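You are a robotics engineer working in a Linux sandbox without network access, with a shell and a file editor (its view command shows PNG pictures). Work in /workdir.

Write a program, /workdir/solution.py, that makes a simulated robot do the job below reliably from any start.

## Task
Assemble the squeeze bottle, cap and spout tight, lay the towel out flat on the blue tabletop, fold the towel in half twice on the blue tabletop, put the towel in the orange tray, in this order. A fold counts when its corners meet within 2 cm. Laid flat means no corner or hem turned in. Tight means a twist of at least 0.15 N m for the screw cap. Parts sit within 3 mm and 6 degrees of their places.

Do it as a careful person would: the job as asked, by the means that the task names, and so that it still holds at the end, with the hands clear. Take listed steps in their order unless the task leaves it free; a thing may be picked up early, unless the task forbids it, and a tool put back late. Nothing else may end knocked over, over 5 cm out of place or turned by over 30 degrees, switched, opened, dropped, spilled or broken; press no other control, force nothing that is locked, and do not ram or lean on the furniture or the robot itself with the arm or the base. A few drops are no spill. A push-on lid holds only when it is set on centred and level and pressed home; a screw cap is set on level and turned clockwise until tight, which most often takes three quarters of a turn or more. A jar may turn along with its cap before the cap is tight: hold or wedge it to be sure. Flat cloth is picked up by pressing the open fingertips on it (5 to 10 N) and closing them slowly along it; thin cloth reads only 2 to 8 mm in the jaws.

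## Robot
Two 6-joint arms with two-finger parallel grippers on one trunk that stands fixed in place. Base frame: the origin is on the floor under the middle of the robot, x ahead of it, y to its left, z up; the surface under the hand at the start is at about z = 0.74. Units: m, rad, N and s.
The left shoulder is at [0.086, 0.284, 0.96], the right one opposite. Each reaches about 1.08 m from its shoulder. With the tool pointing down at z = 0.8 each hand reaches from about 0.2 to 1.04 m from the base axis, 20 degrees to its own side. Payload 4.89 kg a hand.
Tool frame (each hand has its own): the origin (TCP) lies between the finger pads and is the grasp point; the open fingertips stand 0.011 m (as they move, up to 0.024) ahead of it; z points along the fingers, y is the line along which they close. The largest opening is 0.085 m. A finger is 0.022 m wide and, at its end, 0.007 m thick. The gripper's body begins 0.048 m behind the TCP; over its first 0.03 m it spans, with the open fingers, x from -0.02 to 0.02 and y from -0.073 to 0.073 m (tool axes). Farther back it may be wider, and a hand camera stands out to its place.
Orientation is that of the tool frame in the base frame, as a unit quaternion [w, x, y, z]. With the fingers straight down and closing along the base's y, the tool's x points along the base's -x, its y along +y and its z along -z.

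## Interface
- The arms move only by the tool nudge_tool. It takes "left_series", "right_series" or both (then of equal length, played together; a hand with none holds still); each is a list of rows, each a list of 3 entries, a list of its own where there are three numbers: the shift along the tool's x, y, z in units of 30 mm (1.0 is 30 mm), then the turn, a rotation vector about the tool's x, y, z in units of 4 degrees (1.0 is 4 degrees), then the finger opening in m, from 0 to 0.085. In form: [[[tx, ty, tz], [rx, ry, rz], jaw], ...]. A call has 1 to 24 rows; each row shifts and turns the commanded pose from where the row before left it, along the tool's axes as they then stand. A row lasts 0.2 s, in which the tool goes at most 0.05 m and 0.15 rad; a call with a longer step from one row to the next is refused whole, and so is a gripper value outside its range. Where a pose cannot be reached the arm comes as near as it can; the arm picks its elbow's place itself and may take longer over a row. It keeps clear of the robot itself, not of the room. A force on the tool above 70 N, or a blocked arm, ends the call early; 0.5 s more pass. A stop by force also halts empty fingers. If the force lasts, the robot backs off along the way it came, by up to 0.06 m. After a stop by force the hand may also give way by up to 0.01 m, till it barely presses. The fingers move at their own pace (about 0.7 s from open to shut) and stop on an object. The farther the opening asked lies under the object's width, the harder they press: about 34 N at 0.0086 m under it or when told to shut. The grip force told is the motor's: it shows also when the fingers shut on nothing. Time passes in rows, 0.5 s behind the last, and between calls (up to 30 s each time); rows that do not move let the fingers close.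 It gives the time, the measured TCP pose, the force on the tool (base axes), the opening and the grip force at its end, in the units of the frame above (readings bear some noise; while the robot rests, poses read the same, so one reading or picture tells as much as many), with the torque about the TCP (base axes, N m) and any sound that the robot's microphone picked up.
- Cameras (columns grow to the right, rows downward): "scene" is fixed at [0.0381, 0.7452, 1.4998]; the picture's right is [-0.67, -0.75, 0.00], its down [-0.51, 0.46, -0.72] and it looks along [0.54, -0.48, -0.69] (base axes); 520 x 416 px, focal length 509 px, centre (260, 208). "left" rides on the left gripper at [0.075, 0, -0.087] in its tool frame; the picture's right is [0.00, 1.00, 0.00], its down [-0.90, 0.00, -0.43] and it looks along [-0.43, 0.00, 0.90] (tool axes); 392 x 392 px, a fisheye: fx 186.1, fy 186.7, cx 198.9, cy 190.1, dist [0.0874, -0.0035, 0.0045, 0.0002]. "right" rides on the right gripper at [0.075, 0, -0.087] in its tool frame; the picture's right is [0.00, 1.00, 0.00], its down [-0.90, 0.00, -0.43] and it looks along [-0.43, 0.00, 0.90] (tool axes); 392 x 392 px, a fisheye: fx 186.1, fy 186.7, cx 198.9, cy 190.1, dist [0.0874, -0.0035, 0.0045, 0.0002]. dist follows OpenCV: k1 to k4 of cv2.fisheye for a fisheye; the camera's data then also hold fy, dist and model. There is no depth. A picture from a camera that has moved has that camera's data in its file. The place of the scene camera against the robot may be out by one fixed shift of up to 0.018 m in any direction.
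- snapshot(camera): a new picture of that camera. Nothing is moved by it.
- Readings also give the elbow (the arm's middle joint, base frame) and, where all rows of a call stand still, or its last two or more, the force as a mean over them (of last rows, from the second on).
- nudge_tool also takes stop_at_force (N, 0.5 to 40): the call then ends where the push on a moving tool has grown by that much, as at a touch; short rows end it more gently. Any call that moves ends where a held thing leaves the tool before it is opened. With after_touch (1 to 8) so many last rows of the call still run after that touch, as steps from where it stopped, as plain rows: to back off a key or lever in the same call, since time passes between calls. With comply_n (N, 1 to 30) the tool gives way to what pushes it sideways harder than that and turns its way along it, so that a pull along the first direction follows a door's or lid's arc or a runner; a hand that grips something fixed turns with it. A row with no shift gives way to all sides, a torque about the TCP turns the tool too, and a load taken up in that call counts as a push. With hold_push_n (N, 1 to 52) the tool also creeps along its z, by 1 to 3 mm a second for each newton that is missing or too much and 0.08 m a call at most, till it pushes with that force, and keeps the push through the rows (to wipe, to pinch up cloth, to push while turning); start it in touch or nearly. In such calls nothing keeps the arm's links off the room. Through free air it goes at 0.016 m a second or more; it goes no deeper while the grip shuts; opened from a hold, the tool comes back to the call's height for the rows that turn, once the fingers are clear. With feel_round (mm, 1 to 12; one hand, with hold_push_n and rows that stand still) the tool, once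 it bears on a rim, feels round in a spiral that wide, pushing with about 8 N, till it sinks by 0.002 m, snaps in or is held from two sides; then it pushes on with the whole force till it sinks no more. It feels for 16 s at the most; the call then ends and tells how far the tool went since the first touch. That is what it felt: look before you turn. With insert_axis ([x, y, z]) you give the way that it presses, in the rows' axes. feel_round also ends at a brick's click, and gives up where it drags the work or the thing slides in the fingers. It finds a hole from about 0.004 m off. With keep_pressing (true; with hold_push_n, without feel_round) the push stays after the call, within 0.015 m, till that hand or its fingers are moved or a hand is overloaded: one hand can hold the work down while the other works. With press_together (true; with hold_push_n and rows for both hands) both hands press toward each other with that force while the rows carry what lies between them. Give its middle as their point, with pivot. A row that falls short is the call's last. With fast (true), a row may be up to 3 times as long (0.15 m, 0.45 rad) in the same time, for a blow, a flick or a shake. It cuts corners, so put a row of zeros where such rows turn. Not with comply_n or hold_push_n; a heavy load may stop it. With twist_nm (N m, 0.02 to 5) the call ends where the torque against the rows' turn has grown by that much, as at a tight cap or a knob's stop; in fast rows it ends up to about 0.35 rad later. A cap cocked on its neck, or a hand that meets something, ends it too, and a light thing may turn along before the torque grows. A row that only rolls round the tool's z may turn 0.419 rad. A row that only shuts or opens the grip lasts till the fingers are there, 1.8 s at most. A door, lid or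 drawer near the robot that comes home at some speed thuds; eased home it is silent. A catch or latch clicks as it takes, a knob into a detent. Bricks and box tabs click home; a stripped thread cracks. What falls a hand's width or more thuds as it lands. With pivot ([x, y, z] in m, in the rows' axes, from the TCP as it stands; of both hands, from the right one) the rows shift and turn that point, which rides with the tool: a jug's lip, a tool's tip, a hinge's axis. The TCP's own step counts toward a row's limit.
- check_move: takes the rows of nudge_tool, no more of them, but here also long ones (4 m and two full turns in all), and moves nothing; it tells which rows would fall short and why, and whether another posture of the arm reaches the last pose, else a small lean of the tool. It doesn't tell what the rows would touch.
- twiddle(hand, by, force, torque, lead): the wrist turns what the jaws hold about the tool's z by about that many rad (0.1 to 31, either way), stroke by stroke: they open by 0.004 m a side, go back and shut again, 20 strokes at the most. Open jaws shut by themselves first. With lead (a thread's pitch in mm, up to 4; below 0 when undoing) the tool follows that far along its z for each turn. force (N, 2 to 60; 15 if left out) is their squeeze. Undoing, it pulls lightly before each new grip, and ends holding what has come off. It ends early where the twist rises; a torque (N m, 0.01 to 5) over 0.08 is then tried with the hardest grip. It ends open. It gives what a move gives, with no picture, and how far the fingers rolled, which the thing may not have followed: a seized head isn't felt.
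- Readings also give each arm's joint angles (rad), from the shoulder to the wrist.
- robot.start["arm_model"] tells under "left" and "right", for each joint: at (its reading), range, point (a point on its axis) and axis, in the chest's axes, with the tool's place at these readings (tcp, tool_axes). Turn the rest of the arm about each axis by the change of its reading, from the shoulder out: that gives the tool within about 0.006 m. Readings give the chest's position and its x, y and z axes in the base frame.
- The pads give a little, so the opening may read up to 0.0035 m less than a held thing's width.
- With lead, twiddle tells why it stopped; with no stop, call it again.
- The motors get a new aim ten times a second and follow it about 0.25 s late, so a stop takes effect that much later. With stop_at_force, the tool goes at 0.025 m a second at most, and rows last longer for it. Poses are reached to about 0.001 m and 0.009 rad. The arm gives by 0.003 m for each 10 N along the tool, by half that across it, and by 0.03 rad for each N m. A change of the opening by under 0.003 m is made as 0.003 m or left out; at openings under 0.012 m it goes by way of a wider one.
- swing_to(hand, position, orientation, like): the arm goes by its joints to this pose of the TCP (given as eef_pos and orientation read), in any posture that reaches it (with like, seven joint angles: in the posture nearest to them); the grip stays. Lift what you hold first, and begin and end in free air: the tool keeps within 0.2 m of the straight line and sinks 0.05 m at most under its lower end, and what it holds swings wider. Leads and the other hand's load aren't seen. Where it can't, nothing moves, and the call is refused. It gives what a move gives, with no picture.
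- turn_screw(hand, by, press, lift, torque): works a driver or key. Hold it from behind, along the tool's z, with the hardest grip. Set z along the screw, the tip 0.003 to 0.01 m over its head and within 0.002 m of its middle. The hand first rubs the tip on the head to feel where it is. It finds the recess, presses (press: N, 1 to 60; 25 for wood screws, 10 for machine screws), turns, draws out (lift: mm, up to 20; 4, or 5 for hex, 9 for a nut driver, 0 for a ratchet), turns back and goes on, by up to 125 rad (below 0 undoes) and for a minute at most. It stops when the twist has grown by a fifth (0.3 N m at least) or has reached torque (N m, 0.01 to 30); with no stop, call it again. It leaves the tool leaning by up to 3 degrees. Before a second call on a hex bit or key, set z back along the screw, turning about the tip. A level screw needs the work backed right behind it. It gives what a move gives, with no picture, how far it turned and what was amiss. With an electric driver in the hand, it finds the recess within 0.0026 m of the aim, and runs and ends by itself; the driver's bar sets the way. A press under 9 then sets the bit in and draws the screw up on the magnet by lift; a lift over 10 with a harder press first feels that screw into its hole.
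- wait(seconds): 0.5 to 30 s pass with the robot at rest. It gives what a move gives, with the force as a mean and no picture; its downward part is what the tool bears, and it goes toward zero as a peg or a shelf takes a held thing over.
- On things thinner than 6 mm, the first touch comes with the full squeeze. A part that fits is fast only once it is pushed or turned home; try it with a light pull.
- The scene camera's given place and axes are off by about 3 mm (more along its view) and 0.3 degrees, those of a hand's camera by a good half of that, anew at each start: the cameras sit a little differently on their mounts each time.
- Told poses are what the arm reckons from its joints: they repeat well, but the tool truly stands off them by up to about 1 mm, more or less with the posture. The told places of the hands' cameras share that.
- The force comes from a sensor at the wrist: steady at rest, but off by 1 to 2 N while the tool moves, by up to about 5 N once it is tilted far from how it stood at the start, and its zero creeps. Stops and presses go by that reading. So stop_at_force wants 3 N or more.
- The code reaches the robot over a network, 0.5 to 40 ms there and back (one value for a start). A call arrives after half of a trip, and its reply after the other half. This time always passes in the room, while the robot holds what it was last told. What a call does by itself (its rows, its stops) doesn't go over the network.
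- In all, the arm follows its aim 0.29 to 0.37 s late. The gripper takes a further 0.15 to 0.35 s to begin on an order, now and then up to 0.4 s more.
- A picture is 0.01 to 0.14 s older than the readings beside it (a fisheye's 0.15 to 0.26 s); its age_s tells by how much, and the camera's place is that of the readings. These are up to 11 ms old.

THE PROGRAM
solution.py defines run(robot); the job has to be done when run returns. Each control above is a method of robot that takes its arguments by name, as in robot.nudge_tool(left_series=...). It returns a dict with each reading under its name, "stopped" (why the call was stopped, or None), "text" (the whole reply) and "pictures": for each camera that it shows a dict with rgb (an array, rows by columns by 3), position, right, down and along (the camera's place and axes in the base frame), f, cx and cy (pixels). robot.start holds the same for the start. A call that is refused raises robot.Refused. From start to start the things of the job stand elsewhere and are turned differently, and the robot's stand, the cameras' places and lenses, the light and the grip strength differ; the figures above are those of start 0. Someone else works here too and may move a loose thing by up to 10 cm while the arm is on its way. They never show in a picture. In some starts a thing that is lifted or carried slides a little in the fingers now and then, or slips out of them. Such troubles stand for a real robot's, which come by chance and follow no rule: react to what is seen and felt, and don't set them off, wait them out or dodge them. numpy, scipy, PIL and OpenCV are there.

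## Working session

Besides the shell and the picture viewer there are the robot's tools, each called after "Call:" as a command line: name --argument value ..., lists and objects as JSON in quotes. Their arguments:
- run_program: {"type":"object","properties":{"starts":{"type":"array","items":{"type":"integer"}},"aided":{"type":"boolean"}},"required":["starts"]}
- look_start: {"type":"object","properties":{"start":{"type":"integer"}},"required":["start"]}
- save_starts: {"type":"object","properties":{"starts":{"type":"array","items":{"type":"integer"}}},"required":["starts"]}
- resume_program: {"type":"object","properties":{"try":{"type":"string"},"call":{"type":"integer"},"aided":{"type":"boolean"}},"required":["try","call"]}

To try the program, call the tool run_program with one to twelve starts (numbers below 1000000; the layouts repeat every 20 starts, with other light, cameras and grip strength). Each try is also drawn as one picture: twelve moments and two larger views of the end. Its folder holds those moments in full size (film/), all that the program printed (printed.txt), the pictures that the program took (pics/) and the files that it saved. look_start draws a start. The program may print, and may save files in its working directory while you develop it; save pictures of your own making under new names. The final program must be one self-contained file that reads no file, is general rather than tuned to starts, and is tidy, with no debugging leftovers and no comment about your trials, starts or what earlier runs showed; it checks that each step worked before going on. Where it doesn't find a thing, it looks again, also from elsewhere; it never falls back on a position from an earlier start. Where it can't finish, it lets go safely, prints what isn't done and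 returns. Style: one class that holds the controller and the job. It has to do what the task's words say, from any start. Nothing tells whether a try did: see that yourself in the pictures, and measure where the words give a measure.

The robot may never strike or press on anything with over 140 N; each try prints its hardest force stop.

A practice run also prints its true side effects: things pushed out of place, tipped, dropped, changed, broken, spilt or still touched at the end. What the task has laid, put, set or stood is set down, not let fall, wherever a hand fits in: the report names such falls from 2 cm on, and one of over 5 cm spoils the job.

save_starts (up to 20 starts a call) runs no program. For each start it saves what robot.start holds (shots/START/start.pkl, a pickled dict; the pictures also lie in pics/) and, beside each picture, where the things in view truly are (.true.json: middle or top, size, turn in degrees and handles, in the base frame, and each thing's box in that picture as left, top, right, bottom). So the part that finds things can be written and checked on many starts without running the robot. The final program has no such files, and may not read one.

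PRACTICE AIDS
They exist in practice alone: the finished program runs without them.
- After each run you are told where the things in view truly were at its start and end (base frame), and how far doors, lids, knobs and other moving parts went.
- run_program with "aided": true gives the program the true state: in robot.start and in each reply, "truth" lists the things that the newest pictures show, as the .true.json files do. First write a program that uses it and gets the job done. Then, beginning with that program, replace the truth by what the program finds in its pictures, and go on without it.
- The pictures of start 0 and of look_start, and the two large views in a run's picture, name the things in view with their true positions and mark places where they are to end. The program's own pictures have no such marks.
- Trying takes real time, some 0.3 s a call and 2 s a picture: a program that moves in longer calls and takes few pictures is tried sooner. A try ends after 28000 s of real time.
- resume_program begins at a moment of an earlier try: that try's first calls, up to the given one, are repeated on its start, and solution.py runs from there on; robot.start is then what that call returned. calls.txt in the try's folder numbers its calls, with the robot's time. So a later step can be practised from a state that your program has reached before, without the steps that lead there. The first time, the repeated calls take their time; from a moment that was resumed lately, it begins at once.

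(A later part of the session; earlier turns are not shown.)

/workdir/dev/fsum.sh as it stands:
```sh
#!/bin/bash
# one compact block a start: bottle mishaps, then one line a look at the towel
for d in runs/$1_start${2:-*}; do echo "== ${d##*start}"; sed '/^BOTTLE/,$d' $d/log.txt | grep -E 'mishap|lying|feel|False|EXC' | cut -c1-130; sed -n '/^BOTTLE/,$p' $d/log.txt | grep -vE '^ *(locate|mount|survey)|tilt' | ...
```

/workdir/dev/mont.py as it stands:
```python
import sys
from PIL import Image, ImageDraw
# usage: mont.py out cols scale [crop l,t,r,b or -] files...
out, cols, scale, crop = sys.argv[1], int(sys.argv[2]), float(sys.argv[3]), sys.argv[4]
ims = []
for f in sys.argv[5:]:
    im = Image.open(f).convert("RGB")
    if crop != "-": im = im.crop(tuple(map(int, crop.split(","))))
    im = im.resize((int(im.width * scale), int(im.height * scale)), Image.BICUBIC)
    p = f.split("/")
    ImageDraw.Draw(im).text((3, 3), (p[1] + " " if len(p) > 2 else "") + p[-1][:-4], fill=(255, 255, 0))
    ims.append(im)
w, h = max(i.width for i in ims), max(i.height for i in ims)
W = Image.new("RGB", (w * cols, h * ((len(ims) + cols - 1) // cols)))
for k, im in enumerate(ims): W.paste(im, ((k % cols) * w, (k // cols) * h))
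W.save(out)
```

Call:
run_program --starts '[314,313,303,306,309,312,315,317,318,300,308,310]' --aided true

```text
start 314: the program ran to its end; ended at 610 s after 252 calls; force stops 0; side effects: none; picture: runs/055_start314/film.png
truly, at the start (base frame, m): squeeze bottle middle [0.553, 0.513, 0.804], turned -150.0 degrees; dip tube middle [0.71, 0.377, 0.806], turned -89.0 degrees; screw cap middle [0.5, 0.299, 0.752], turned 158.0 degrees; spout middle [0.707, 0.323, 0.806], turned -89.0 degrees; towel middle [0.548, 0.145, 0.758], its own corners [[0.51, 0.069, 0.741], [0.589, 0.033, 0.741], [0.523, 0.255, 0.741], [0.436, 0.195, 0.741]], 29% lying open; blue tabletop top [0.67, 0.1, 0.74], turned 90.0 degrees; tray top [0.56, -0.265, 0.744], turned -90.0 degrees; orange tray middle [0.56, -0.265, 0.757], turned -90.0 degrees
truly, at the end (base frame, m): squeeze bottle middle [0.471, 0.483, 0.804], turned -161.0 degrees; screw cap middle [0.471, 0.483, 0.867], turned 177.0 degrees; spout middle [0.479, 0.483, 0.896], turned 1.0 degrees; towel middle [0.556, -0.258, 0.747], its own corners [[0.454, -0.179, 0.754], [0.454, -0.18, 0.749], [0.455, -0.182, 0.747], [0.454, -0.181, 0.745]], 26% lying open; blue tabletop top [0.67, 0.1, 0.74], turned 90.0 degrees; tray top [0.56, -0.265, 0.744], turned -90.0 degrees; orange tray middle [0.56, -0.265, 0.757], turned -90.0 degrees; stoppers carton middle [0.82, -0.35, 0.767], turned -84.0 degrees; washed medium beaker middle [0.928, -0.25, 0.787], turned -77.0 degrees; ph strips carton middle [0.79, -0.5, 0.755], turned -87.0 degrees; washed large beaker middle [0.94, -0.36, 0.796], turned -66.0 degrees; washed medium beaker middle [0.94, -0.16, 0.787], turned -88.0 degrees; washed small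 beaker middle [0.928, -0.07, 0.776], turned -99.0 degrees; dip tube holder middle [0.711, 0.353, 0.765], turned -89.0 degrees
The job is done.

start 313: the program ran to its end; ended at 1198 s after 417 calls; force stops 0; side effects: none; picture: runs/055_start313/film.png
truly, at the start (base frame, m): squeeze bottle middle [0.606, 0.296, 0.804], turned 128.0 degrees; dip tube middle [0.806, 0.298, 0.806], turned -103.0 degrees; screw cap middle [0.717, 0.259, 0.752], turned 17.0 degrees; spout middle [0.79, 0.246, 0.806], turned -103.0 degrees; towel middle [0.679, 0.034, 0.758], its own corners [[0.578, 0.003, 0.741], [0.64, -0.066, 0.741], [0.734, 0.152, 0.741], [0.671, 0.176, 0.741]], 26% lying open; blue tabletop top [0.77, -0.05, 0.74], turned 90.0 degrees; tray top [0.66, -0.415, 0.744], turned -90.0 degrees; dip tube holder middle [0.8, 0.275, 0.765], turned -103.0 degrees; orange tray middle [0.66, -0.415, 0.757], turned -90.0 degrees
truly, at the end (base frame, m): squeeze bottle middle [0.573, 0.341, 0.804], turned 130.0 degrees; screw cap middle [0.573, 0.341, 0.867], turned -68.0 degrees; spout middle [0.581, 0.341, 0.895], turned 0.0 degrees; towel middle [0.658, -0.416, 0.748], its own corners [[0.552, -0.486, 0.751], [0.566, -0.47, 0.748], [0.554, -0.488, 0.747], [0.555, -0.488, 0.745]], 26% lying open; blue tabletop top [0.77, -0.05, 0.74], turned 90.0 degrees; tray top [0.66, -0.415, 0.744], turned -90.0 degrees; orange tray middle [0.66, -0.415, 0.757], turned -90.0 degrees; stoppers carton middle [0.92, -0.5, 0.767], turned -84.0 degrees; washed medium beaker middle [1.028, -0.4, 0.787], turned -77.0 degrees; ph strips carton middle [0.89, -0.65, 0.755], turned -87.0 degrees; washed large beaker middle [1.04, -0.51, 0.796], turned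 -66.0 degrees; washed medium beaker middle [1.04, -0.31, 0.787], turned -88.0 degrees; washed small beaker middle [1.028, -0.22, 0.776], turned -99.0 degrees
The job is done.

start 303: the program ran to its end; ended at 1473 s after 519 calls; force stops 0; side effects: none; picture: runs/055_start303/film.png
truly, at the start (base frame, m): squeeze bottle middle [0.677, 0.298, 0.804], turned -96.0 degrees; dip tube middle [0.717, 0.455, 0.806], turned -117.0 degrees; screw cap middle [0.815, 0.508, 0.752], turned 92.0 degrees; spout middle [0.688, 0.408, 0.806], turned -117.0 degrees; towel middle [0.629, 0.038, 0.758], its own corners [[0.582, -0.04, 0.741], [0.655, -0.084, 0.741], [0.624, 0.163, 0.741], [0.553, 0.177, 0.741]], 27% lying open; blue tabletop top [0.72, 0.05, 0.74], turned 90.0 degrees; tray top [0.61, -0.315, 0.744], turned -90.0 degrees; dip tube holder middle [0.706, 0.433, 0.765], turned -117.0 degrees
truly, at the end (base frame, m): squeeze bottle middle [0.522, 0.439, 0.804], turned -94.0 degrees; screw cap middle [0.522, 0.439, 0.867], turned 62.0 degrees; spout middle [0.531, 0.439, 0.896], turned 1.0 degrees; towel middle [0.603, -0.312, 0.748], its own corners [[0.502, -0.229, 0.752], [0.501, -0.238, 0.75], [0.502, -0.234, 0.747], [0.502, -0.237, 0.745]], 26% lying open; blue tabletop top [0.72, 0.05, 0.74], turned 90.0 degrees; tray top [0.61, -0.315, 0.744], turned -90.0 degrees; orange tray middle [0.61, -0.315, 0.757], turned -90.0 degrees; stoppers carton middle [0.87, -0.4, 0.767], turned -84.0 degrees; washed medium beaker middle [0.978, -0.3, 0.787], turned -77.0 degrees; ph strips carton middle [0.84, -0.55, 0.755], turned -87.0 degrees; washed large beaker middle [0.99, -0.41, 0.796], turned -66.0 degrees; washed medium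 beaker middle [0.99, -0.21, 0.787], turned -88.0 degrees; dip tube holder middle [0.706, 0.433, 0.765], turned -118.0 degrees; washed small beaker middle [0.978, -0.12, 0.776], turned -99.0 degrees
The job is done.

start 306: the program ran to its end; ended at 1015 s after 367 calls; force stops 0; side effects: none; picture: runs/055_start306/film.png
truly, at the start (base frame, m): squeeze bottle middle [0.474, 0.227, 0.804], turned 119.0 degrees; dip tube middle [0.753, 0.202, 0.806], turned -101.0 degrees; screw cap middle [0.584, 0.212, 0.752], turned -165.0 degrees; spout middle [0.738, 0.15, 0.806], turned -101.0 degrees; towel middle [0.701, -0.038, 0.757], its own corners [[0.656, -0.115, 0.741], [0.723, -0.16, 0.741], [0.671, 0.067, 0.741], [0.623, 0.131, 0.741]], 30% lying open; blue tabletop top [0.72, -0.1, 0.74], turned 90.0 degrees; tray top [0.61, -0.465, 0.744], turned -90.0 degrees; dip tube holder middle [0.748, 0.179, 0.765], turned -101.0 degrees; squeeze bottle leaflet middle [0.921, 0.172, 0.873], turned -88.0 degrees; orange tray middle [0.61, -0.465, 0.757], turned -90.0 degrees
truly, at the end (base frame, m): squeeze bottle middle [0.518, 0.321, 0.804], turned 109.0 degrees; screw cap middle [0.518, 0.321, 0.867], turned 106.0 degrees; spout middle [0.526, 0.321, 0.896], turned 0.0 degrees; towel middle [0.602, -0.468, 0.748], its own corners [[0.555, -0.542, 0.76], [0.497, -0.543, 0.749], [0.498, -0.541, 0.748], [0.498, -0.539, 0.745]], 26% lying open; blue tabletop top [0.72, -0.1, 0.74], turned 90.0 degrees; tray top [0.61, -0.465, 0.744], turned -90.0 degrees; orange tray middle [0.61, -0.465, 0.757], turned -90.0 degrees; stoppers carton middle [0.87, -0.55, 0.767], turned -84.0 degrees; washed medium beaker middle [0.978, -0.45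, 0.787], turned -77.0 degrees; ph strips carton middle [0.84, -0.7, 0.755], turned -87.0 degrees; washed large beaker middle [0.99, -0.56, 0.796], turned -66.0 degrees; washed medium beaker middle [0.99, -0.36, 0.787], turned -88.0 degrees; washed small beaker middle [0.978, -0.27, 0.776], turned -99.0 degrees
The job is done.

start 309: the program ran to its end; ended at 534 s after 211 calls; force stops 0; side effects: none; picture: runs/055_start309/film.png
truly, at the start (base frame, m): squeeze bottle middle [0.759, 0.512, 0.804], turned 81.0 degrees; dip tube middle [0.654, 0.391, 0.806], turned -110.0 degrees; screw cap middle [0.613, 0.284, 0.752], turned 175.0 degrees; spout middle [0.632, 0.341, 0.806], turned -110.0 degrees; towel middle [0.557, 0.077, 0.758], its own corners [[0.477, 0.046, 0.741], [0.526, -0.022, 0.741], [0.611, 0.194, 0.741], [0.508, 0.22, 0.741]], 28% lying open; blue tabletop top [0.67, 0.05, 0.74], turned 90.0 degrees; tray top [0.56, -0.315, 0.744], turned -90.0 degrees; dip tube holder middle [0.646, 0.369, 0.765], turned -110.0 degrees; orange tray middle [0.56, -0.315, 0.757], turned -90.0 degrees; lens tissues carton middle [0.79, 0.64, 0.757], turned -93.0 degrees
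truly, at the end (base frame, m): squeeze bottle middle [0.471, 0.436, 0.804], turned 89.0 degrees; screw cap middle [0.471, 0.436, 0.867], turned 147.0 degrees; spout middle [0.48, 0.435, 0.896], turned 0.0 degrees; towel middle [0.558, -0.312, 0.747], its own corners [[0.457, -0.234, 0.749], [0.455, -0.237, 0.748], [0.454, -0.236, 0.746], [0.457, -0.235, 0.745]], 26% lying open; blue tabletop top [0.67, 0.05, 0.74], turned 90.0 degrees; tray top [0.56, -0.315, 0.744], turned -90.0 degrees; orange tray middle [0.56, -0.315, 0.757], turned -90.0 degrees; stoppers carton middle [0.82, -0.4, 0.767], turned -84.0 degrees; washed medium beaker middle [0.928, -0.3, 0.787], turned -77.0 degrees; dip tube holder middle [0.646, 0.369, 0.765], turned -109.0 degrees; ph strips carton middle [0.79, -0.55, 0.755], turned -87.0 degrees; washed large beaker middle [0.94, -0.41, 0.796], turned -66.0 degrees; washed medium beaker middle [0.94, -0.21, 0.787], turned -88.0 degrees; washed small beaker middle [0.928, -0.12, 0.776], turned -99.0 degrees
The job is done.

start 312: the program ran to its end; ended at 394 s after 272 calls; force stops 0; side effects: wu cap on the floor; picture: runs/055_start312/film.png
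truly, at the start (base frame, m): squeeze bottle middle [0.69, 0.318, 0.804], turned -126.0 degrees; dip tube middle [0.871, 0.258, 0.806], turned -72.0 degrees; screw cap middle [0.824, 0.367, 0.752], turned -108.0 degrees; spout middle [0.884, 0.205, 0.806], turned -72.0 degrees; towel middle [0.685, 0.089, 0.757], its own corners [[0.644, 0.021, 0.741], [0.694, -0.031, 0.743], [0.704, 0.226, 0.741], [0.571, 0.205, 0.741]], 30% lying open; blue tabletop top [0.82, 0.0, 0.74], turned 90.0 degrees; tray top [0.71, -0.365, 0.744], turned -90.0 degrees; orange tray middle [0.71, -0.365, 0.757], turned -90.0 degrees
truly, at the end (base frame, m): squeeze bottle middle [0.617, 0.393, 0.804], turned -120.0 degrees; dip tube middle [0.617, 0.393, 0.81], turned -69.0 degrees; screw cap middle [0.205, 0.394, 0.012], turned -94.0 degrees; spout middle [0.884, 0.205, 0.806], turned -72.0 degrees; towel middle [0.676, 0.063, 0.757], its own corners [[0.654, 0.224, 0.741], [0.679, 0.136, 0.741], [0.729, -0.035, 0.741], [0.593, 0.054, 0.744]], 28% lying open; blue tabletop top [0.82, 0.0, 0.74], turned 90.0 degrees; tray top [0.71, -0.365, 0.744], turned -90.0 degrees; dip tube holder middle [0.879, 0.235, 0.765], turned -72.0 degrees
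Stopped: the cap is not in sight
Not done: assembling the bottle, laying the towel out, folding the towel, putting the towel in the tray

start 315: the program ran to its end; ended at 522 s after 221 calls; force stops 0; side effects: none; picture: runs/055_start315/film.png
truly, at the start (base frame, m): squeeze bottle middle [0.523, 0.213, 0.804], turned -120.0 degrees; dip tube middle [0.766, 0.285, 0.806], turned -106.0 degrees; screw cap middle [0.563, 0.328, 0.752], turned 133.0 degrees; spout middle [0.747, 0.234, 0.806], turned -106.0 degrees; towel middle [0.645, -0.003, 0.761], its own corners [[0.583, -0.047, 0.741], [0.634, -0.113, 0.741], [0.64, 0.101, 0.741], [0.62, 0.107, 0.742]], 24% lying open; blue tabletop top [0.72, 0.0, 0.74], turned 90.0 degrees; tray top [0.61, -0.365, 0.744], turned -90.0 degrees
truly, at the end (base frame, m): squeeze bottle middle [0.524, 0.452, 0.804], turned -119.0 degrees; screw cap middle [0.524, 0.452, 0.867], turned 123.0 degrees; spout middle [0.533, 0.452, 0.896], turned 0.0 degrees; towel middle [0.599, -0.371, 0.747], its own corners [[0.502, -0.455, 0.745], [0.5, -0.453, 0.746], [0.495, -0.446, 0.751], [0.495, -0.444, 0.752]], 27% lying open; blue tabletop top [0.72, 0.0, 0.74], turned 90.0 degrees; tray top [0.61, -0.365, 0.744], turned -90.0 degrees; orange tray middle [0.61, -0.365, 0.757], turned -90.0 degrees; stoppers carton middle [0.87, -0.45, 0.767], turned -84.0 degrees; washed medium beaker middle [0.978, -0.35, 0.787], turned -77.0 degrees; ph strips carton middle [0.84, -0.6, 0.755], turned -87.0 degrees; washed large beaker middle [0.99, -0.46, 0.796], turned -66.0 degrees; washed medium beaker middle [0.99, -0.26, 0.787], turned -88.0 degrees; washed small beaker middle [0.978, -0.17, 0.776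], turned -99.0 degrees
The job is done.

start 317: the program ran to its end; ended at 1426 s after 487 calls; force stops 0; side effects: none; picture: runs/055_start317/film.png
truly, at the start (base frame, m): squeeze bottle middle [0.404, 0.158, 0.804], turned -83.0 degrees; dip tube middle [0.75, 0.197, 0.806], turned -86.0 degrees; screw cap middle [0.536, 0.298, 0.752], turned -101.0 degrees; spout middle [0.749, 0.142, 0.806], turned -86.0 degrees; towel middle [0.577, -0.051, 0.756], its own corners [[0.504, -0.088, 0.741], [0.537, -0.158, 0.746], [0.626, 0.059, 0.741], [0.597, 0.099, 0.741]], 26% lying open; blue tabletop top [0.67, -0.1, 0.74], turned 90.0 degrees; tray top [0.56, -0.465, 0.744], turned -90.0 degrees; orange tray middle [0.56, -0.465, 0.757], turned -90.0 degrees
truly, at the end (base frame, m): squeeze bottle middle [0.448, 0.388, 0.804], turned -91.0 degrees; screw cap middle [0.448, 0.388, 0.867], turned -150.0 degrees; spout middle [0.456, 0.39, 0.896], turned 16.0 degrees; towel middle [0.505, -0.115, 0.742], its own corners [[0.353, 0.103, 0.741], [0.652, 0.076, 0.742], [0.645, -0.326, 0.741], [0.353, -0.33, 0.746]], 90% lying open; blue tabletop top [0.67, -0.1, 0.74], turned 90.0 degrees; tray top [0.56, -0.465, 0.744], turned -90.0 degrees; dip tube holder middle [0.751, 0.173, 0.765], turned -86.0 degrees; orange tray middle [0.56, -0.465, 0.757], turned -90.0 degrees

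start 318: the program ran to its end; ended at 655 s after 296 calls; force stops 0; side effects: none; picture: runs/055_start318/film.png
truly, at the start (base frame, m): squeeze bottle middle [0.613, 0.221, 0.804], turned -1.0 degrees; dip tube middle [0.803, 0.286, 0.806], turned -84.0 degrees; screw cap middle [0.551, 0.282, 0.752], turned 87.0 degrees; spout middle [0.805, 0.232, 0.806], turned -84.0 degrees; towel middle [0.66, -0.02, 0.758], its own corners [[0.575, -0.059, 0.741], [0.616, -0.124, 0.741], [0.677, 0.09, 0.741], [0.625, 0.116, 0.741]], 28% lying open; blue tabletop top [0.77, -0.05, 0.74], turned 90.0 degrees; tray top [0.66, -0.415, 0.744], turned -90.0 degrees; dip tube holder middle [0.805, 0.262, 0.765], turned -84.0 degrees; squeeze bottle leaflet middle [0.973, 0.144, 0.873], turned -89.0 degrees; lens tissues carton middle [0.89, 0.54, 0.757], turned -93.0 degrees; orange tray middle [0.66, -0.415, 0.757], turned -90.0 degrees
truly, at the end (base frame, m): squeeze bottle middle [0.571, 0.419, 0.804], turned 0.0 degrees; screw cap middle [0.571, 0.419, 0.867], turned 64.0 degrees; spout middle [0.564, 0.423, 0.896], turned 146.0 degrees; towel middle [0.66, -0.415, 0.748], its own corners [[0.557, -0.493, 0.745], [0.552, -0.482, 0.746], [0.552, -0.485, 0.748], [0.554, -0.486, 0.75]], 26% lying open; blue tabletop top [0.77, -0.05, 0.74], turned 90.0 degrees; tray top [0.66, -0.415, 0.744], turned -90.0 degrees; orange tray middle [0.66, -0.415, 0.757], turned -90.0 degrees; stoppers carton middle [0.92, -0.5, 0.767], turned -84.0 degrees; washed medium beaker middle [1.028, -0.4, 0.787], turned -77.0 degrees; ph strips carton middle [0.89, -0.65, 0.755], turned -87.0 degrees; washed large beaker middle [1.04, -0.51, 0.796], turned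 -66.0 degrees; washed medium beaker middle [1.04, -0.31, 0.787], turned -88.0 degrees; washed small beaker middle [1.028, -0.22, 0.776], turned -99.0 degrees
The job is done.

start 300: the program ran to its end; ended at 962 s after 321 calls; force stops 0; side effects: none; picture: runs/055_start300/film.png
truly, at the start (base frame, m): squeeze bottle middle [0.739, 0.541, 0.804], turned -37.0 degrees; dip tube middle [0.734, 0.434, 0.806], turned -59.0 degrees; screw cap middle [0.469, 0.439, 0.752], turned -122.0 degrees; spout middle [0.759, 0.385, 0.806], turned -59.0 degrees; towel middle [0.65, 0.091, 0.76], its own corners [[0.599, 0.023, 0.741], [0.655, -0.021, 0.743], [0.639, 0.209, 0.741], [0.576, 0.231, 0.741]], 28% lying open; blue tabletop top [0.72, 0.05, 0.74], turned 90.0 degrees; tray top [0.61, -0.315, 0.744], turned -90.0 degrees; dip tube holder middle [0.747, 0.413, 0.765], turned -59.0 degrees
truly, at the end (base frame, m): squeeze bottle middle [0.592, 0.436, 0.804], turned -45.0 degrees; screw cap middle [0.592, 0.436, 0.867], turned 148.0 degrees; spout middle [0.6, 0.436, 0.895], turned 0.0 degrees; towel middle [0.603, -0.315, 0.748], its own corners [[0.498, -0.242, 0.745], [0.498, -0.244, 0.748], [0.496, -0.242, 0.75], [0.499, -0.244, 0.752]], 26% lying open; blue tabletop top [0.72, 0.05, 0.74], turned 90.0 degrees; tray top [0.61, -0.315, 0.744], turned -90.0 degrees; orange tray middle [0.61, -0.315, 0.757], turned -90.0 degrees; stoppers carton middle [0.87, -0.4, 0.767], turned -84.0 degrees; washed medium beaker middle [0.978, -0.3, 0.787], turned -77.0 degrees; ph strips carton middle [0.84, -0.55, 0.755], turned -87.0 degrees; washed large beaker middle [0.99, -0.41, 0.796], turned -66.0 degrees; washed medium beaker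 middle [0.99, -0.21, 0.787], turned -88.0 degrees; washed small beaker middle [0.978, -0.12, 0.776], turned -99.0 degrees
The job is done.

start 308: the program ran to its end; ended at 827 s after 325 calls; force stops 0; side effects: none; picture: runs/055_start308/film.png
truly, at the start (base frame, m): squeeze bottle middle [0.769, 0.507, 0.804], turned -169.0 degrees; dip tube middle [0.853, 0.354, 0.806], turned -82.0 degrees; screw cap middle [0.878, 0.471, 0.752], turned 98.0 degrees; spout middle [0.856, 0.299, 0.806], turned -82.0 degrees; towel middle [0.715, 0.13, 0.758], its own corners [[0.654, 0.076, 0.741], [0.708, 0.01, 0.742], [0.744, 0.239, 0.741], [0.645, 0.209, 0.741]], 27% lying open; blue tabletop top [0.77, 0.05, 0.74], turned 90.0 degrees; tray top [0.66, -0.315, 0.744], turned -90.0 degrees; orange tray middle [0.66, -0.315, 0.757], turned -90.0 degrees
truly, at the end (base frame, m): squeeze bottle middle [0.568, 0.437, 0.804], turned -173.0 degrees; screw cap middle [0.568, 0.437, 0.867], turned 0.0 degrees; spout middle [0.576, 0.437, 0.896], turned 1.0 degrees; towel middle [0.658, -0.314, 0.748], its own corners [[0.552, -0.238, 0.75], [0.554, -0.241, 0.752], [0.552, -0.241, 0.745], [0.552, -0.243, 0.748]], 26% lying open; blue tabletop top [0.77, 0.05, 0.74], turned 90.0 degrees; tray top [0.66, -0.315, 0.744], turned -90.0 degrees; orange tray middle [0.66, -0.315, 0.757], turned -90.0 degrees; stoppers carton middle [0.92, -0.4, 0.767], turned -84.0 degrees; washed medium beaker middle [1.028, -0.3, 0.787], turned -77.0 degrees; ph strips carton middle [0.89, -0.55, 0.755], turned -87.0 degrees; washed large beaker middle [1.04, -0.41, 0.796], turned -66.0 degrees; washed medium beaker middle [1.04, -0.21, 0.787], turned -88.0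 degrees; washed small beaker middle [1.028, -0.12, 0.776], turned -99.0 degrees
The job is done.

start 310: the program ran to its end; ended at 560 s after 222 calls; force stops 0; side effects: none; picture: runs/055_start310/film.png
truly, at the start (base frame, m): squeeze bottle middle [0.511, 0.364, 0.804], turned -92.0 degrees; dip tube middle [0.74, 0.385, 0.806], turned -88.0 degrees; screw cap middle [0.547, 0.564, 0.752], turned -125.0 degrees; spout middle [0.738, 0.33, 0.806], turned -88.0 degrees; towel middle [0.538, 0.097, 0.758], its own corners [[0.479, 0.042, 0.741], [0.535, -0.025, 0.741], [0.548, 0.201, 0.741], [0.434, 0.189, 0.741]], 28% lying open; blue tabletop top [0.67, 0.1, 0.74], turned 90.0 degrees; tray top [0.56, -0.265, 0.744], turned -90.0 degrees; dip tube holder middle [0.741, 0.361, 0.765], turned -88.0 degrees; orange tray middle [0.56, -0.265, 0.757], turned -90.0 degrees
truly, at the end (base frame, m): squeeze bottle middle [0.452, 0.489, 0.804], turned -92.0 degrees; screw cap middle [0.452, 0.489, 0.867], turned 142.0 degrees; spout middle [0.461, 0.489, 0.896], turned 0.0 degrees; towel middle [0.555, -0.262, 0.747], its own corners [[0.451, -0.185, 0.75], [0.452, -0.187, 0.748], [0.452, -0.187, 0.747], [0.451, -0.186, 0.745]], 27% lying open; blue tabletop top [0.67, 0.1, 0.74], turned 90.0 degrees; tray top [0.56, -0.265, 0.744], turned -90.0 degrees; orange tray middle [0.56, -0.265, 0.757], turned -90.0 degrees; stoppers carton middle [0.82, -0.35, 0.767], turned -84.0 degrees; washed medium beaker middle [0.928, -0.25, 0.787], turned -77.0 degrees; ph strips carton middle [0.79, -0.5, 0.755], turned -87.0 degrees; washed large beaker middle [0.94, -0.36, 0.796], turned -66.0 degrees; washed medium beaker middle [0.94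, -0.16, 0.787], turned -88.0 degrees; washed small beaker middle [0.928, -0.07, 0.776], turned -99.0 degrees
The job is done.
```

```bash
cd /workdir; sed -i 's/s\/True\/T\/g/s\/, \/,\/g; s\/True\/T\/g/' dev/fsum.sh; sh dev/fsum.sh 055 | cut -c1-135
```

```text
== 300
BOTTLE 123 261.9
125 t 266 0.28 0.804 [71,67] ;-;h-1 F;p[.19,.35];s0.016
139 t 330 0.77 0.782 ;-;h1 F;p[.19,.35];s0.010
154 t 397 0.92 0.768 ;-;h-1 T;p[.24,.19];slack -.09
167 t 446 0.83 0.753 ;-;slide
177 t 468 1.0 0.75 ;folds 0 0.3217 0.4468 0.9779 0.0156;p[.24,.35]
190 t 513 0.5 0.756 [20,15] ;folds 1 0.1616 0.4537 0.9755 0.0136;sense -1;p[.24,.32];p[.32,.32]
208 t 578 0.28 0.762 [25,24,14,23,16,4];-;h1 F;p[.24,.4];s0.111
224 t 626 0.37 0.786 [25] ;-;h-1 F;p[.24,.19];slack .82
236 t 687 0.89 0.755 ;-;h1 T;p[.24,.35];slack .06
249 t 742 0.91 0.768 ;-;h-1 T;p[.35,.19];slack .15
262 t 791 0.85 0.753 ;-;slide
271 t 812 0.99 0.752 ;folds 0 0.3238 0.4473 0.9744 0.0127;p[.24,.19]
282 t 850 0.51 0.757 [8,9] ;folds 1 0.164 0.454 0.9702 0.0119;sense -1;p[.24,.32];p[.35,.32]
300 t 909 0.27 0.766 [6,5,10,4,8,4];folds 2 0.2297 0.1671 0.9665 0.0118;scooped .61;lifted .35
319 t 961 0.26 0.771 [4,5,3,7,4,4];folds 2 0.2248 0.1623 0.9878 .89;END 961.9 [T,T,T,T];

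== 303
BOTTLE 120 248.4
122 t 252 0.27 0.802 [85,72] ;-;h-1 F;p[0.0,.47];p[0.0,.47];p[0.0,.47];mishap the towel is not in the fingers
133 t 310 0.32 0.795 [93] ;-;h-1 F;p[0.0,.35];p[.2,.35];s0.023
146 t 353 0.68 0.774 ;-;h1 F;p[.25,.13];s0.026;mishap the towel is not in the fingers
161 t 402 0.29 0.785 ;-;h-1 F;mishap stopped in row 12 (left hand): the held thing left the tool; the commanded pose is now the measure
169 t 423 0.28 0.773 ;-;h-1 F;p[.27,0.0];p[.27,0.0];p[.27,0.0];mishap the towel is not in the fingers
181 t 460 0.28 0.769 ;-;h-1 F;p[.53,.25];s0.053
195 t 502 0.59 0.771 ;-;h1 F;p[.25,.25];s0.072
209 t 550 0.6 0.77 ;-;h-1 F;p[0.0,.2];p[.4,.2];s0.055
222 t 596 0.7 0.772 ;-;h1 F left;p[.25,.25];s0.091
238 t 643 0.78 0.778 ;-;h-1 F;p[.2,.2];s0.031
252 t 679 0.92 0.761 ;-;h1 T;p[.88,.27];slack -.75
265 t 720 0.96 0.759 ;-;h-1 T;p[.25,.25];slack -.27
278 t 762 0.84 0.746 ;-;slide
287 t 783 1.0 0.75 ;folds 0 0.3273 0.4541 0.9724 0.0156;p[.25,.32]
298 t 819 0.5 0.755 [5,19] ;folds 1 0.1685 0.463 0.949 0.0178;sense -1;p[.32,.32]
314 t 864 0.27 0.758 [10,9,7,11,9,2];folds 2 0.2333 0.169 0.9684 .88;scooped .67;lifted .35
335 t 917 0.28 0.77 [41,43,11,47,14,5];-;p[0.0];p[.08];p[.47];mishap stopped in row 3 (right hand): the held thing left the tool; the c
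346 t 963 0.28 0.768 [32,31,14,35,17,4]
348 t 965 0.28 0.768 [32,31,14,35,17,4];-;p[.2]
363 t 1004 0.23 0.799 [86,48] ;-;h1 F;p[.65,.53];s0.092
379 t 1048 0.49 0.775 ;-;h-1 F;p[.2,.27];s0.068
391 t 1085 0.63 0.783 ;-;h1 F;p[.2,.2];s0.114
407 t 1138 0.57 0.772 ;-;h-1 F;p[.27,.25];s0.064
419 t 1178 0.76 0.779 ;-;h1 F;p[0.0,.32];p[.2,.32];s-0.037
433 t 1235 0.52 0.777 ;-;h-1 F;p[.25,.25];s0.010
447 t 1278 0.87 0.77 ;-;h-1 T;p[.2,.25];slack -.5
462 t 1324 0.85 0.749 ;-;slide
471 t 1344 1.0 0.752 ;folds 0 0.3259 0.4542 0.9732 .97;p[.25,.25]
483 t 1376 0.51 0.754 [7,14] ;folds 1 0.1657 0.467 0.9655 0.0123;sense -1;p[.4,.4]
498 t 1422 0.27 0.757 [7,8,7,10,11,4];folds 2 0.233 0.169 0.9732 .7;scooped .67;lifted .4
517 t 1472 0.26 0.764 [9,7,5,11,5,4];folds 2 0.2326 0.1684 0.986 .66;END 1472.9 [T,T,T,T];

== 306
BOTTLE 121 255.0
123 t 258 0.3 0.804 [81,80] 
125 t 260 0.3 0.804 [81,80] ;-;h-1 F;p[.44,.25];s0.018
139 t 306 0.85 0.767 ;-;h1 T;p[.25,.25];slack .03
152 t 348 0.89 0.771 ;-;h-1 T;p[.21,.21];slack .3
167 t 395 0.85 0.749 ;-;slide
178 t 418 1.0 0.75 ;folds 0 0.3189 0.4461 0.9697 0.0113;p[.25,.25]
189 t 451 0.5 0.756 [5,7] ;folds 1 0.1653 0.4505 0.9536 0.0129;sense 1;p[.36,.36]
204 t 498 0.26 0.762 [30,26,17,19,21,9];folds 2 0.2304 0.1652 0.9679 0.014;scooped .21;lifted .21;mishap the towel is not in the finger
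214 t 521 0.26 0.762 [31,26,17,19,21,9];-;h1 F;p[.29,.29];s0.106
229 t 567 0.59 0.775 ;-;h-1 F;p[.44,.15];s0.038
242 t 618 0.76 0.775 ;-;h1 F;p[0.0104,.36];slack .46
255 t 660 0.88 0.757 ;-;h-1 T;p[.25,.25];slack .05
268 t 709 0.84 0.751 ;-;h1 T;p[.21,.4];slack .35
283 t 767 0.9 0.761 ;-;h-1 T;p[.25,.25];slack .05
296 t 808 0.89 0.768 ;-;h-1 T;p[.25,.25];s-0.0
309 t 853 0.84 0.745 ;-;slide
320 t 876 1.0 0.75 ;folds 0 0.3207 0.4424 0.98 0.017;p[.32,.29]
331 t 911 0.5 0.757 [3,23] ;folds 1 0.1655 0.4501 0.9504 0.018;sense 1;p[.36,.47]
346 t 963 0.26 0.76 [5,8,4,9,5,2];folds 2 0.2282 0.1648 0.9785 .72;scooped .44;lifted .4
365 t 1014 0.26 0.779 [59,58,2,59,6,4];folds 2 0.224 0.163 0.9878 .9;END 1015.4 [T,T,T,T];

== 308
BOTTLE 126 267.6
128 t 272 0.27 0.804 [85] 
130 t 273 0.27 0.804 [85] ;-;h-1 F;p[.2,.65];s0.061
142 t 315 0.72 0.776 ;-;h1 F;p[.24,.24];s0.029
157 t 359 0.88 0.769 ;-;h-1 T;p[.17,.24];slack -.17
171 t 401 0.89 0.752 ;-;slide
180 t 422 1.0 0.761 ;-;h1 T;p[.24,.24];slack .74
193 t 465 0.91 0.769 ;-;h-1 T;p[.82,.24];slack .04
208 t 506 0.84 0.748 ;-;slide
217 t 527 1.0 0.752 ;-;h1 T;p[.24,.24];slack -.11
230 t 566 0.82 0.753 ;-;slide
239 t 588 1.0 0.753 ;-;h1 T;p[.24,.24];slack -.1
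252 t 631 0.92 0.768 ;-;h-1 T;p[.2,.24];slack .02
265 t 665 0.84 0.752 ;-;slide
274 t 686 1.0 0.752 ;folds 0 0.3208 0.4461 0.9768 0.0108;p[.24,.24]
287 t 725 0.51 0.755 [6,14] ;folds 1 0.1646 0.455 0.9582 0.0134;sense -1;p[.41,.44]
302 t 773 0.26 0.758 [4,6,6,9,7,5];folds 2 0.2259 0.1661 0.9745 .75;scooped .68;lifted .37
323 t 826 0.26 0.774 [4,6,7,5,5,4];folds 2 0.2231 0.1643 0.9803 0.0113;END 827.0 [T,T,T,T];

== 309
BOTTLE 114 254.1
116 t 258 0.28 0.807 [84] ;-;h-1 F;p[.24,.24];s0.027
129 t 303 0.85 0.771 ;-;h1 T;p[.24,.24];slack .19
142 t 345 0.9 0.769 ;-;h-1 T;p[.24,.24];slack -.12
155 t 384 0.85 0.746 ;-;slide
164 t 404 1.0 0.744 ;folds 0 0.3208 0.447 0.9785 .83;p[.24,.24]
175 t 437 0.52 0.755 [5,7] ;folds 1 0.1647 0.457 0.9627 0.0127;sense -1;p[.53,.4]
190 t 483 0.26 0.762 [5,4,3,7,9,8];folds 2 0.2314 0.1647 0.9699 .91;scooped .79;lifted .35
209 t 533 0.26 0.766 [4,5,2,4,4,3];folds 2 0.228 0.1643 0.9875 .77;END 534.2 [T,T,T,T];

== 310
BOTTLE 119 258.5
121 t 263 0.28 0.805 [87] ;-;h-1 F;p[.2,.43];s0.017
136 t 311 0.84 0.765 ;-;h1 F;p[.23,.23];slack .36
151 t 361 0.91 0.766 ;-;h-1 T;p[.23,.23];slack -.2
164 t 403 0.84 0.744 ;-;slide
173 t 424 1.0 0.744 ;folds 0 0.3219 0.4491 0.9821 .88;p[.29,.29]
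184 t 460 0.51 0.753 [3,4] ;folds 1 0.1663 0.453 0.966 0.0105;sense -1;p[.36,.52]
199 t 505 0.27 0.758 [5,5,3,7,7,4];folds 2 0.2278 0.1654 0.9826 .73;scooped .65;lifted .4
220 t 559 0.27 0.759 [3,4,1,5,3,2];folds 2 0.225 0.164 0.9971 .58;END 560.1 [T,T,T,T];

== 312
   73 mishap the cap is not fairly in the fingers
   109 mishap stopped in row 13 (left hand): the held thing left the tool; the commanded pose is now the measured one
 lying 132 cap [0.6737, 0.3938] 173 base 0.0 score 0.7597 ([0.671, 0.393, 0.757], 90)
 lying 163 cap [0.6717, 0.3938] -5 base 0.0 score 0.7461 ([0.671, 0.393, 0.757], 90)
   170 mishap stopped in row 12 (left hand): the held thing left the tool; the commanded pose is now the measured one
END 394.0 [False, False, False, False]

== 313
BOTTLE 122 261.0
124 t 266 0.26 0.8 [93,67] 
126 t 268 0.26 0.8 [93,67] ;-;h-1 F;p[.13,.31];s0.015;mishap the towel is not in the fingers
144 t 331 0.29 0.788 [99] ;-;h1 F;p[.36,.29];s0.054
158 t 375 0.47 0.773 ;-;h-1 F;p[.23,.23];s-0.038
171 t 426 0.51 0.772 ;-;h1 F;p[.23,.23];s0.069
186 t 474 0.8 0.763 ;-;h-1 F;p[.23,.23];slack .2
198 t 516 0.9 0.771 ;-;h1 T;p[.23,.23];slack -.3
213 t 563 0.84 0.747 ;-;slide
222 t 584 1.0 0.746 ;folds 0 0.3239 0.4464 0.9777 .86;p[.31,.29]
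235 t 622 0.51 0.754 [3,5] ;folds 1 0.168 0.454 0.9568 0.0106;sense 1;p[.47,.31]
250 t 675 0.3 0.771 [5,10,95,90] ;-;h1 F;p[.29,.36];s0.110
266 t 725 0.62 0.771 ;-;h-1 F;p[.29,.23];s0.075
278 t 769 0.7 0.774 ;-;h1 F;p[.29,.16];mishap stopped in row 6 (right hand): the held thing left the tool; the commanded pose is now th
292 t 822 0.21 0.802 [64,100] ;-;h1 F;p[0.0112,.44];s0.025
305 t 864 0.83 0.762 ;-;h-1 F;p[.29,.39];s0.056
319 t 906 0.83 0.76 ;-;h1 F;p[.21,.36];s0.013
332 t 947 0.94 0.756 ;-;h-1 T;p[.23,.23];slack -.2
346 t 992 0.89 0.767 ;-;h-1 T;p[.23,.21];slack -.05
361 t 1038 0.86 0.746 ;-;slide
370 t 1059 0.99 0.765 ;folds 0 0.3235 0.4495 0.9781 .91;p[.23,.31]
381 t 1098 0.52 0.768 [24,32] ;folds 1 0.1662 0.4562 0.9591 0.0122;sense 1;p[.39,.47]
396 t 1145 0.25 0.754 [24,5,25,7,25,2];folds 2 0.2311 0.1664 0.9699 .92;scooped .44;lifted .39
415 t 1197 0.26 0.759 [21,5,22,7,21,2];folds 2 0.2272 0.1648 0.9865 .76;END 1198.2 [T,T,T,T];

== 314
BOTTLE 141 290.9
143 t 295 0.26 0.796 [86] ;-;h-1 F;p[.19,.59];s0.032
156 t 339 0.81 0.768 ;-;h1 F;p[.25,.25];slack .64
170 t 383 0.92 0.769 ;-;h-1 T;p[.25,.19];slack .03
183 t 425 0.85 0.746 ;-;slide
192 t 446 1.0 0.746 ;folds 0 0.322 0.448 0.978 .85;p[.31,.25]
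203 t 482 0.5 0.756 [8,9] ;folds 1 0.165 0.455 0.9626 0.011;sense -1;p[.37,.47]
218 t 533 0.27 0.764 [9,11,2,10,9,9];folds 2 0.229 0.165 0.9839 .68;scooped .65;lifted .31;mishap the towel is not in the fingers
230 t 558 0.26 0.764 [10,13,3,10,9,9];folds 2 0.23 0.165 0.9725 .66;scooped .65;lifted .37
250 t 609 0.26 0.759 [5,8,3,9,4,2];folds 2 0.2264 0.1653 0.9859 .54;END 610.4 [T,T,T,T];

== 315
BOTTLE 124 252.9
126 t 257 0.24 0.812 [83,21] ;-;h-1 F;p[.24,.4];s0.035
139 t 297 0.27 0.791 [34,30] ;-;h1 F;p[.2,0.0117];s0.014
152 t 335 0.97 0.752 ;-;h-1 T;p[.44,.2];slack .16
165 t 372 0.83 0.747 ;-;slide
174 t 393 1.0 0.746 ;folds 0 0.3196 0.444 0.9809 0.0102;p[.24,.24]
185 t 426 0.51 0.755 [4,10] ;folds 1 0.164 0.452 0.9673 0.0112;sense 1;p[.33,.4]
200 t 470 0.27 0.755 [8,11,5,11,9,5];folds 2 0.2284 0.1642 0.9769 .77;scooped .44;lifted .4
219 t 521 0.27 0.759 [3,13,10,15,12,2];folds 2 0.2249 0.1679 0.9822 .83;END 521.6 [T,T,T,T];

== 317
   26 mishap stopped in row 12 (left hand): the held thing left the tool; the commanded pose is now the measured one
BOTTLE 137 274.7
139 t 278 0.26 0.795 [78,49] ;-;h-1 F;p[0.0,.44];p[.2,.44];s0.052
155 t 330 0.73 0.776 ;-;h1 F;p[.2,.2];s0.012
170 t 378 0.96 0.76 ;-;h-1 T;p[.24,.2];slack -.39
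185 t 428 0.87 0.746 ;-;slide
194 t 449 1.0 0.745 ;-;h1 T;p[.2,.24];slack -.33
209 t 506 0.98 0.752 ;-;h-1 T;p[.24,.2];slack -.54
224 t 562 0.87 0.746 ;-;slide
233 t 582 1.0 0.747 ;folds 0 0.325 0.453 0.9767 .9;p[.24,.2]
244 t 618 0.49 0.762 [9,8] ;folds 1 0.1661 0.4622 0.9677 0.0159;sense 1;p[.35,.44]
259 t 671 0.26 0.763 [14,10,4,9,12,8];-;h1 F;p[.2,.24];s0.106
274 t 713 0.61 0.773 ;-;h-1 F;p[.2,.24];s0.029
287 t 763 0.87 0.766 ;-;h1 T;p[.24,.29];slack -.57
300 t 823 0.9 0.765 ;-;h-1 T;p[.24,.2];slack -.46
315 t 878 0.87 0.748 ;-;h1 T;p[.24,.24];slack -.66
328 t 933 0.92 0.761 ;-;h-1 T;p[.24,.24];slack -.59
341 t 993 0.91 0.756 ;-;h-1 T;p[.24,.24];slack -.51
358 t 1041 0.87 0.746 ;-;slide
369 t 1064 1.0 0.747 ;-;h1 T;p[.24,.2];slack -.49
384 t 1112 0.9 0.768 ;-;h-1 T;p[.24,.24];slack -.65
401 t 1172 0.84 0.749 ;-;slide
412 t 1194 1.0 0.748 ;folds 0 0.3266 0.4551 0.9728 0.0121;p[.24,.2]
425 t 1233 0.51 0.758 [4,3] ;-;h-1 T;p[.24,.24];slack -.7
439 t 1274 0.91 0.77 ;-;h1 T;p[.24,.24];slack -.57
454 t 1326 0.89 0.758 ;-;h-1 T;p[.24,.24];slack -.55
471 t 1378 0.87 0.746 ;-;h1 T;p[.24,.24];slack -.55
486 t 1426 0.9 0.769 ;EXC <run_path>.Stop: cap ;

== 318
   115 mishap stopped in row 17 (left hand): the held thing left the tool; the commanded pose is now the measured one
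 lying 143 spout [0.7417, 0.3537] -134 base 0.0 score 0.6467 ([0.733, 0.357, 0.745], 90)
 lying 156 spout [0.5271, 0.2407] -162 base 0.0 score 0.6747 ([0.52, 0.247, 0.745], 90)
BOTTLE 187 358.1
189 t 362 0.28 0.807 [77,58] ;-;h-1 F;p[0.0,.32];p[.32,.32];s0.015
205 t 419 0.75 0.767 ;-;h1 T;p[0.0116,.24];slack -.47
220 t 457 0.94 0.768 ;-;h-1 T;p[.24,.24];slack -.07
233 t 492 0.84 0.745 ;-;slide
244 t 515 1.0 0.744 ;folds 0 0.321 0.446 0.9791 .9;p[.32,.24]
257 t 553 0.5 0.754 [6,5] ;folds 1 0.164 0.454 0.9677 0.0106;sense 1;p[.36,.32]
273 t 601 0.27 0.761 [4,13,9,9,6,5];folds 2 0.2293 0.1663 0.9754 .96;scooped .76;lifted .36
294 t 654 0.26 0.769 [12,10,4,9,6,3];folds 2 0.2256 0.1681 0.9768 .94;END 654.8 [T,T,T,T];
```

```bash
cd /workdir; grep -vE '^ *(survey|mount)' runs/055_start312/log.txt | cut -c1-150 | head -50; grep -E '^(7[0-6]|10[2-9]|110|16[4-9]|17[0-2]) ' runs/055_start312/trace.txt | cut -c1-260
```

```text
 locate 14 bottle 0 err [0.9, -0.9]
 locate 16 bottle 0 err [0.8, -0.7]
      31 squeeze bottle [0.618, 0.393, 0.804] tilt 0
 locate 31 bottle 0 err [0.5, -0.7]
 locate 43 tube  err [0.5, 0.4]
      50 dip tube [0.647, 0.395, 0.96] tilt 0 inhand [1.4, 0.1, 79.2]
 locate 50 bottle 0 err [-0.1, 0.3]
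      61 dip tube [0.618, 0.393, 0.81] tilt 0
 locate 61 bottle 1 err [0.1, 0.8]
 locate 65 cap  err [-0.2, 0.4]
   73 mishap the cap is not fairly in the fingers
      79 screw cap [0.876, 0.381, 0.752] tilt 0
 locate 91 bottle 1 err [-0.4, 0.7]
 locate 99 cap  err [0.1, 1.2]
   109 heard: thud
   109 mishap stopped in row 13 (left hand): the held thing left the tool; the commanded pose is now the measured one
      114 squeeze bottle [0.608, 0.393, 0.804] tilt 0
      114 dip tube [0.607, 0.394, 0.81] tilt 0
      114 screw cap [0.671, 0.393, 0.757] tilt 90
 locate 124 bottle 1 err [-0.3, 1.1]
 lying 132 cap [0.6737, 0.3938] 173 base 0.0 score 0.7597 ([0.671, 0.393, 0.757], 90)
 locate 145 bottle 1 err [-0.2, 1.0]
      161 squeeze bottle [0.58, 0.594, 0.804] tilt 0
      161 dip tube [0.58, 0.594, 0.81] tilt 0
 lying 163 cap [0.6717, 0.3938] -5 base 0.0 score 0.7461 ([0.671, 0.393, 0.757], 90)
   170 heard: thud
   170 mishap stopped in row 12 (left hand): the held thing left the tool; the commanded pose is now the measured one
   171 heard: thud, thud
      175 screw cap [0.205, 0.394, 0.012] tilt 0
 locate 185 bottle 1 err [0.2, 0.4]
 locate 187 bottle 1 err [0.0, 0.1]
      201 squeeze bottle [0.617, 0.393, 0.804] tilt 0
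      201 dip tube [0.617, 0.393, 0.81] tilt 0
 locate 201 bottle 1 err [-0.1, 0.6]
see 224 t 308 0.3 0.8 [72] [0.741, 0.743, 0.741, 0.741]
see 226 t 310 0.3 0.8 [72] [0.741, 0.743, 0.741, 0.741]
   232 pinched [0.0068]
END 394.0 [False, False, False, False]
70 nudge_tool t=104.8 {} | l [0.8242, 0.3673, 0.7734] F[-0.4, 0.3, 0.4] T[-0.06, -0.09, 0.02] w0.0507 []
71 wait t=105.8 {'seconds': 0.5} | l [0.8241, 0.3673, 0.7734] F[-0.6, 0.5, 0.4] T[-0.08, -0.11, 0.03] w0.0507 | r [0.4, -0.5195, 1.0401] F[-0.1, 0.1, -0.1] T[-0.01, 0.01, 0.01] w0.0853 []
72 nudge_tool t=106.8 {} | l [0.8235, 0.3679, 0.7727] F[-0.5, 0.2, 0.3] T[-0.04, -0.09, 0.03] w0.0507 []
73 nudge_tool t=108.9 {} | l [0.8236, 0.3679, 0.7727] F[-0.2, 0.3, 0.4] T[-0.02, -0.03, 0.03] w0.0000 []
74 nudge_tool t=110.3 {} | l [0.8235, 0.3679, 0.7727] F[-0.2, 0.2, 0.0] T[-0.02, -0.04, 0.02] w0.0161 []
75 nudge_tool t=111.4 {} | l [0.8239, 0.368, 0.8226] F[-0.4, 0.6, 0.0] T[-0.1, -0.05, 0.01] w0.0161 []
76 nudge_tool t=113.1 {} | l [0.8234, 0.3679, 0.9694] F[-0.5, 0.2, -0.2] T[-0.04, -0.07, -0.02] w0.0161 []
102 nudge_tool t=142.8 {} | l [0.8759, 0.382, 0.8125] F[-0.6, 0.2, 0.4] T[-0.04, -0.07, 0.03] w0.0507 []
103 nudge_tool t=145.1 {'stop_at_force': 4} | l [0.8763, 0.382, 0.7734] F[-0.3, 0.3, 0.4] T[-0.05, -0.06, 0.02] w0.0507 []
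104 nudge_tool t=145.9 {} | l [0.8761, 0.3829, 0.7736] F[-0.4, 0.0, 0.3] T[-0.01, -0.08, 0.02] w0.0507 []
105 wait t=146.9 {'seconds': 0.5} | l [0.8761, 0.3827, 0.7735] F[-0.4, 0.4, 0.3] T[-0.07, -0.07, 0.03] w0.0507 | r [0.4004, -0.5197, 1.0403] F[-0.3, 0.2, -0.8] T[-0.01, -0.05, 0.01] w0.0853 []
106 nudge_tool t=148.0 {} | l [0.8761, 0.3826, 0.7722] F[-0.6, 0.2, 0.4] T[-0.06, -0.1, 0.02] w0.0507 []
107 nudge_tool t=149.9 {} | l [0.876, 0.3825, 0.7723] F[-0.2, 0.3, 0.4] T[-0.06, -0.03, 0.04] w0.0328 []
108 nudge_tool t=151.3 {} | l [0.8762, 0.3823, 0.7869] F[-0.2, 0.3, -0.2] T[-0.05, -0.06, 0.02] w0.0328 []
109 nudge_tool t=154.3 {} | l [0.6342, 0.394, 0.9786] F[-0.2, 1.0, 0.2] T[-0.12, -0.04, 0.02] w0.0000 ['heard: thud', 'stopped in row 13 (left hand): the held thing left the tool; the commanded pose is now the measured one']
110 nudge_tool t=155.8 {} | l [0.634, 0.3941, 0.9789] F[-0.2, 0.4, 0.6] T[-0.05, -0.05, 0.0] w0.0161 []
164 nudge_tool t=225.4 {} | l [0.6731, 0.394, 0.8066] F[-0.3, 0.0, 0.6] T[0.02, -0.01, 0.04] w0.0429 []
165 wait t=226.4 {'seconds': 0.5} | l [0.6732, 0.394, 0.8067] F[-0.2, 0.3, 0.6] T[-0.04, 0.0, 0.04] w0.0429 | r [0.3997, -0.5196, 1.0387] F[-0.7, 0.1, -0.2] T[-0.03, -0.09, 0.02] w0.0853 []
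166 nudge_tool t=227.5 {} | l [0.6731, 0.3939, 0.8055] F[0.0, 0.2, 0.9] T[-0.01, 0.01, 0.04] w0.0429 []
167 nudge_tool t=229.8 {'stop_at_force': 4} | l [0.6728, 0.3934, 0.7664] F[-0.3, 0.0, 0.3] T[-0.04, -0.06, 0.02] w0.0429 []
168 nudge_tool t=230.6 {} | l [0.6727, 0.3934, 0.7663] F[-0.3, 0.3, 0.6] T[-0.07, -0.06, 0.01] w0.0429 []
169 nudge_tool t=232.5 {} | l [0.6727, 0.3934, 0.7663] F[-0.3, 0.3, 0.7] T[-0.05, -0.05, 0.01] w0.0320 []
170 nudge_tool t=235.3 {} | l [0.6911, 0.437, 0.9696] F[-0.3, -0.1, 0.3] T[-0.01, -0.07, 0.02] w0.0000 ['heard: thud', 'stopped in row 12 (left hand): the held thing left the tool; the commanded pose is now the measured one']
171 nudge_tool t=237.2 {} | l [0.6911, 0.4371, 0.9695] F[-0.2, -0.1, 0.2] T[0.0, -0.06, 0.02] w0.0161 ['heard: thud, thud']
172 nudge_tool t=238.3 {} | l [0.6909, 0.4368, 1.0197] F[-0.5, 0.5, 0.1] T[-0.06, -0.07, 0.01] w0.0161 []
```

```bash
cd /workdir; python3 dev/mont.py tmp/v.png 4 0.8 40,0,580,410 runs/055_start306/m320.png runs/055_start306/m331.png runs/055_start306/m346.png runs/055_start306/m365.png runs/055_start313/m370.png runs/055_start313/m381.png runs/055_start313/m396.png runs/055_start313/m415.png runs/055_start317/m194.png runs/055_start317/m259.png runs/055_start317/m369.png runs/055_start317/m425.png
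```

```text
(no output)
```

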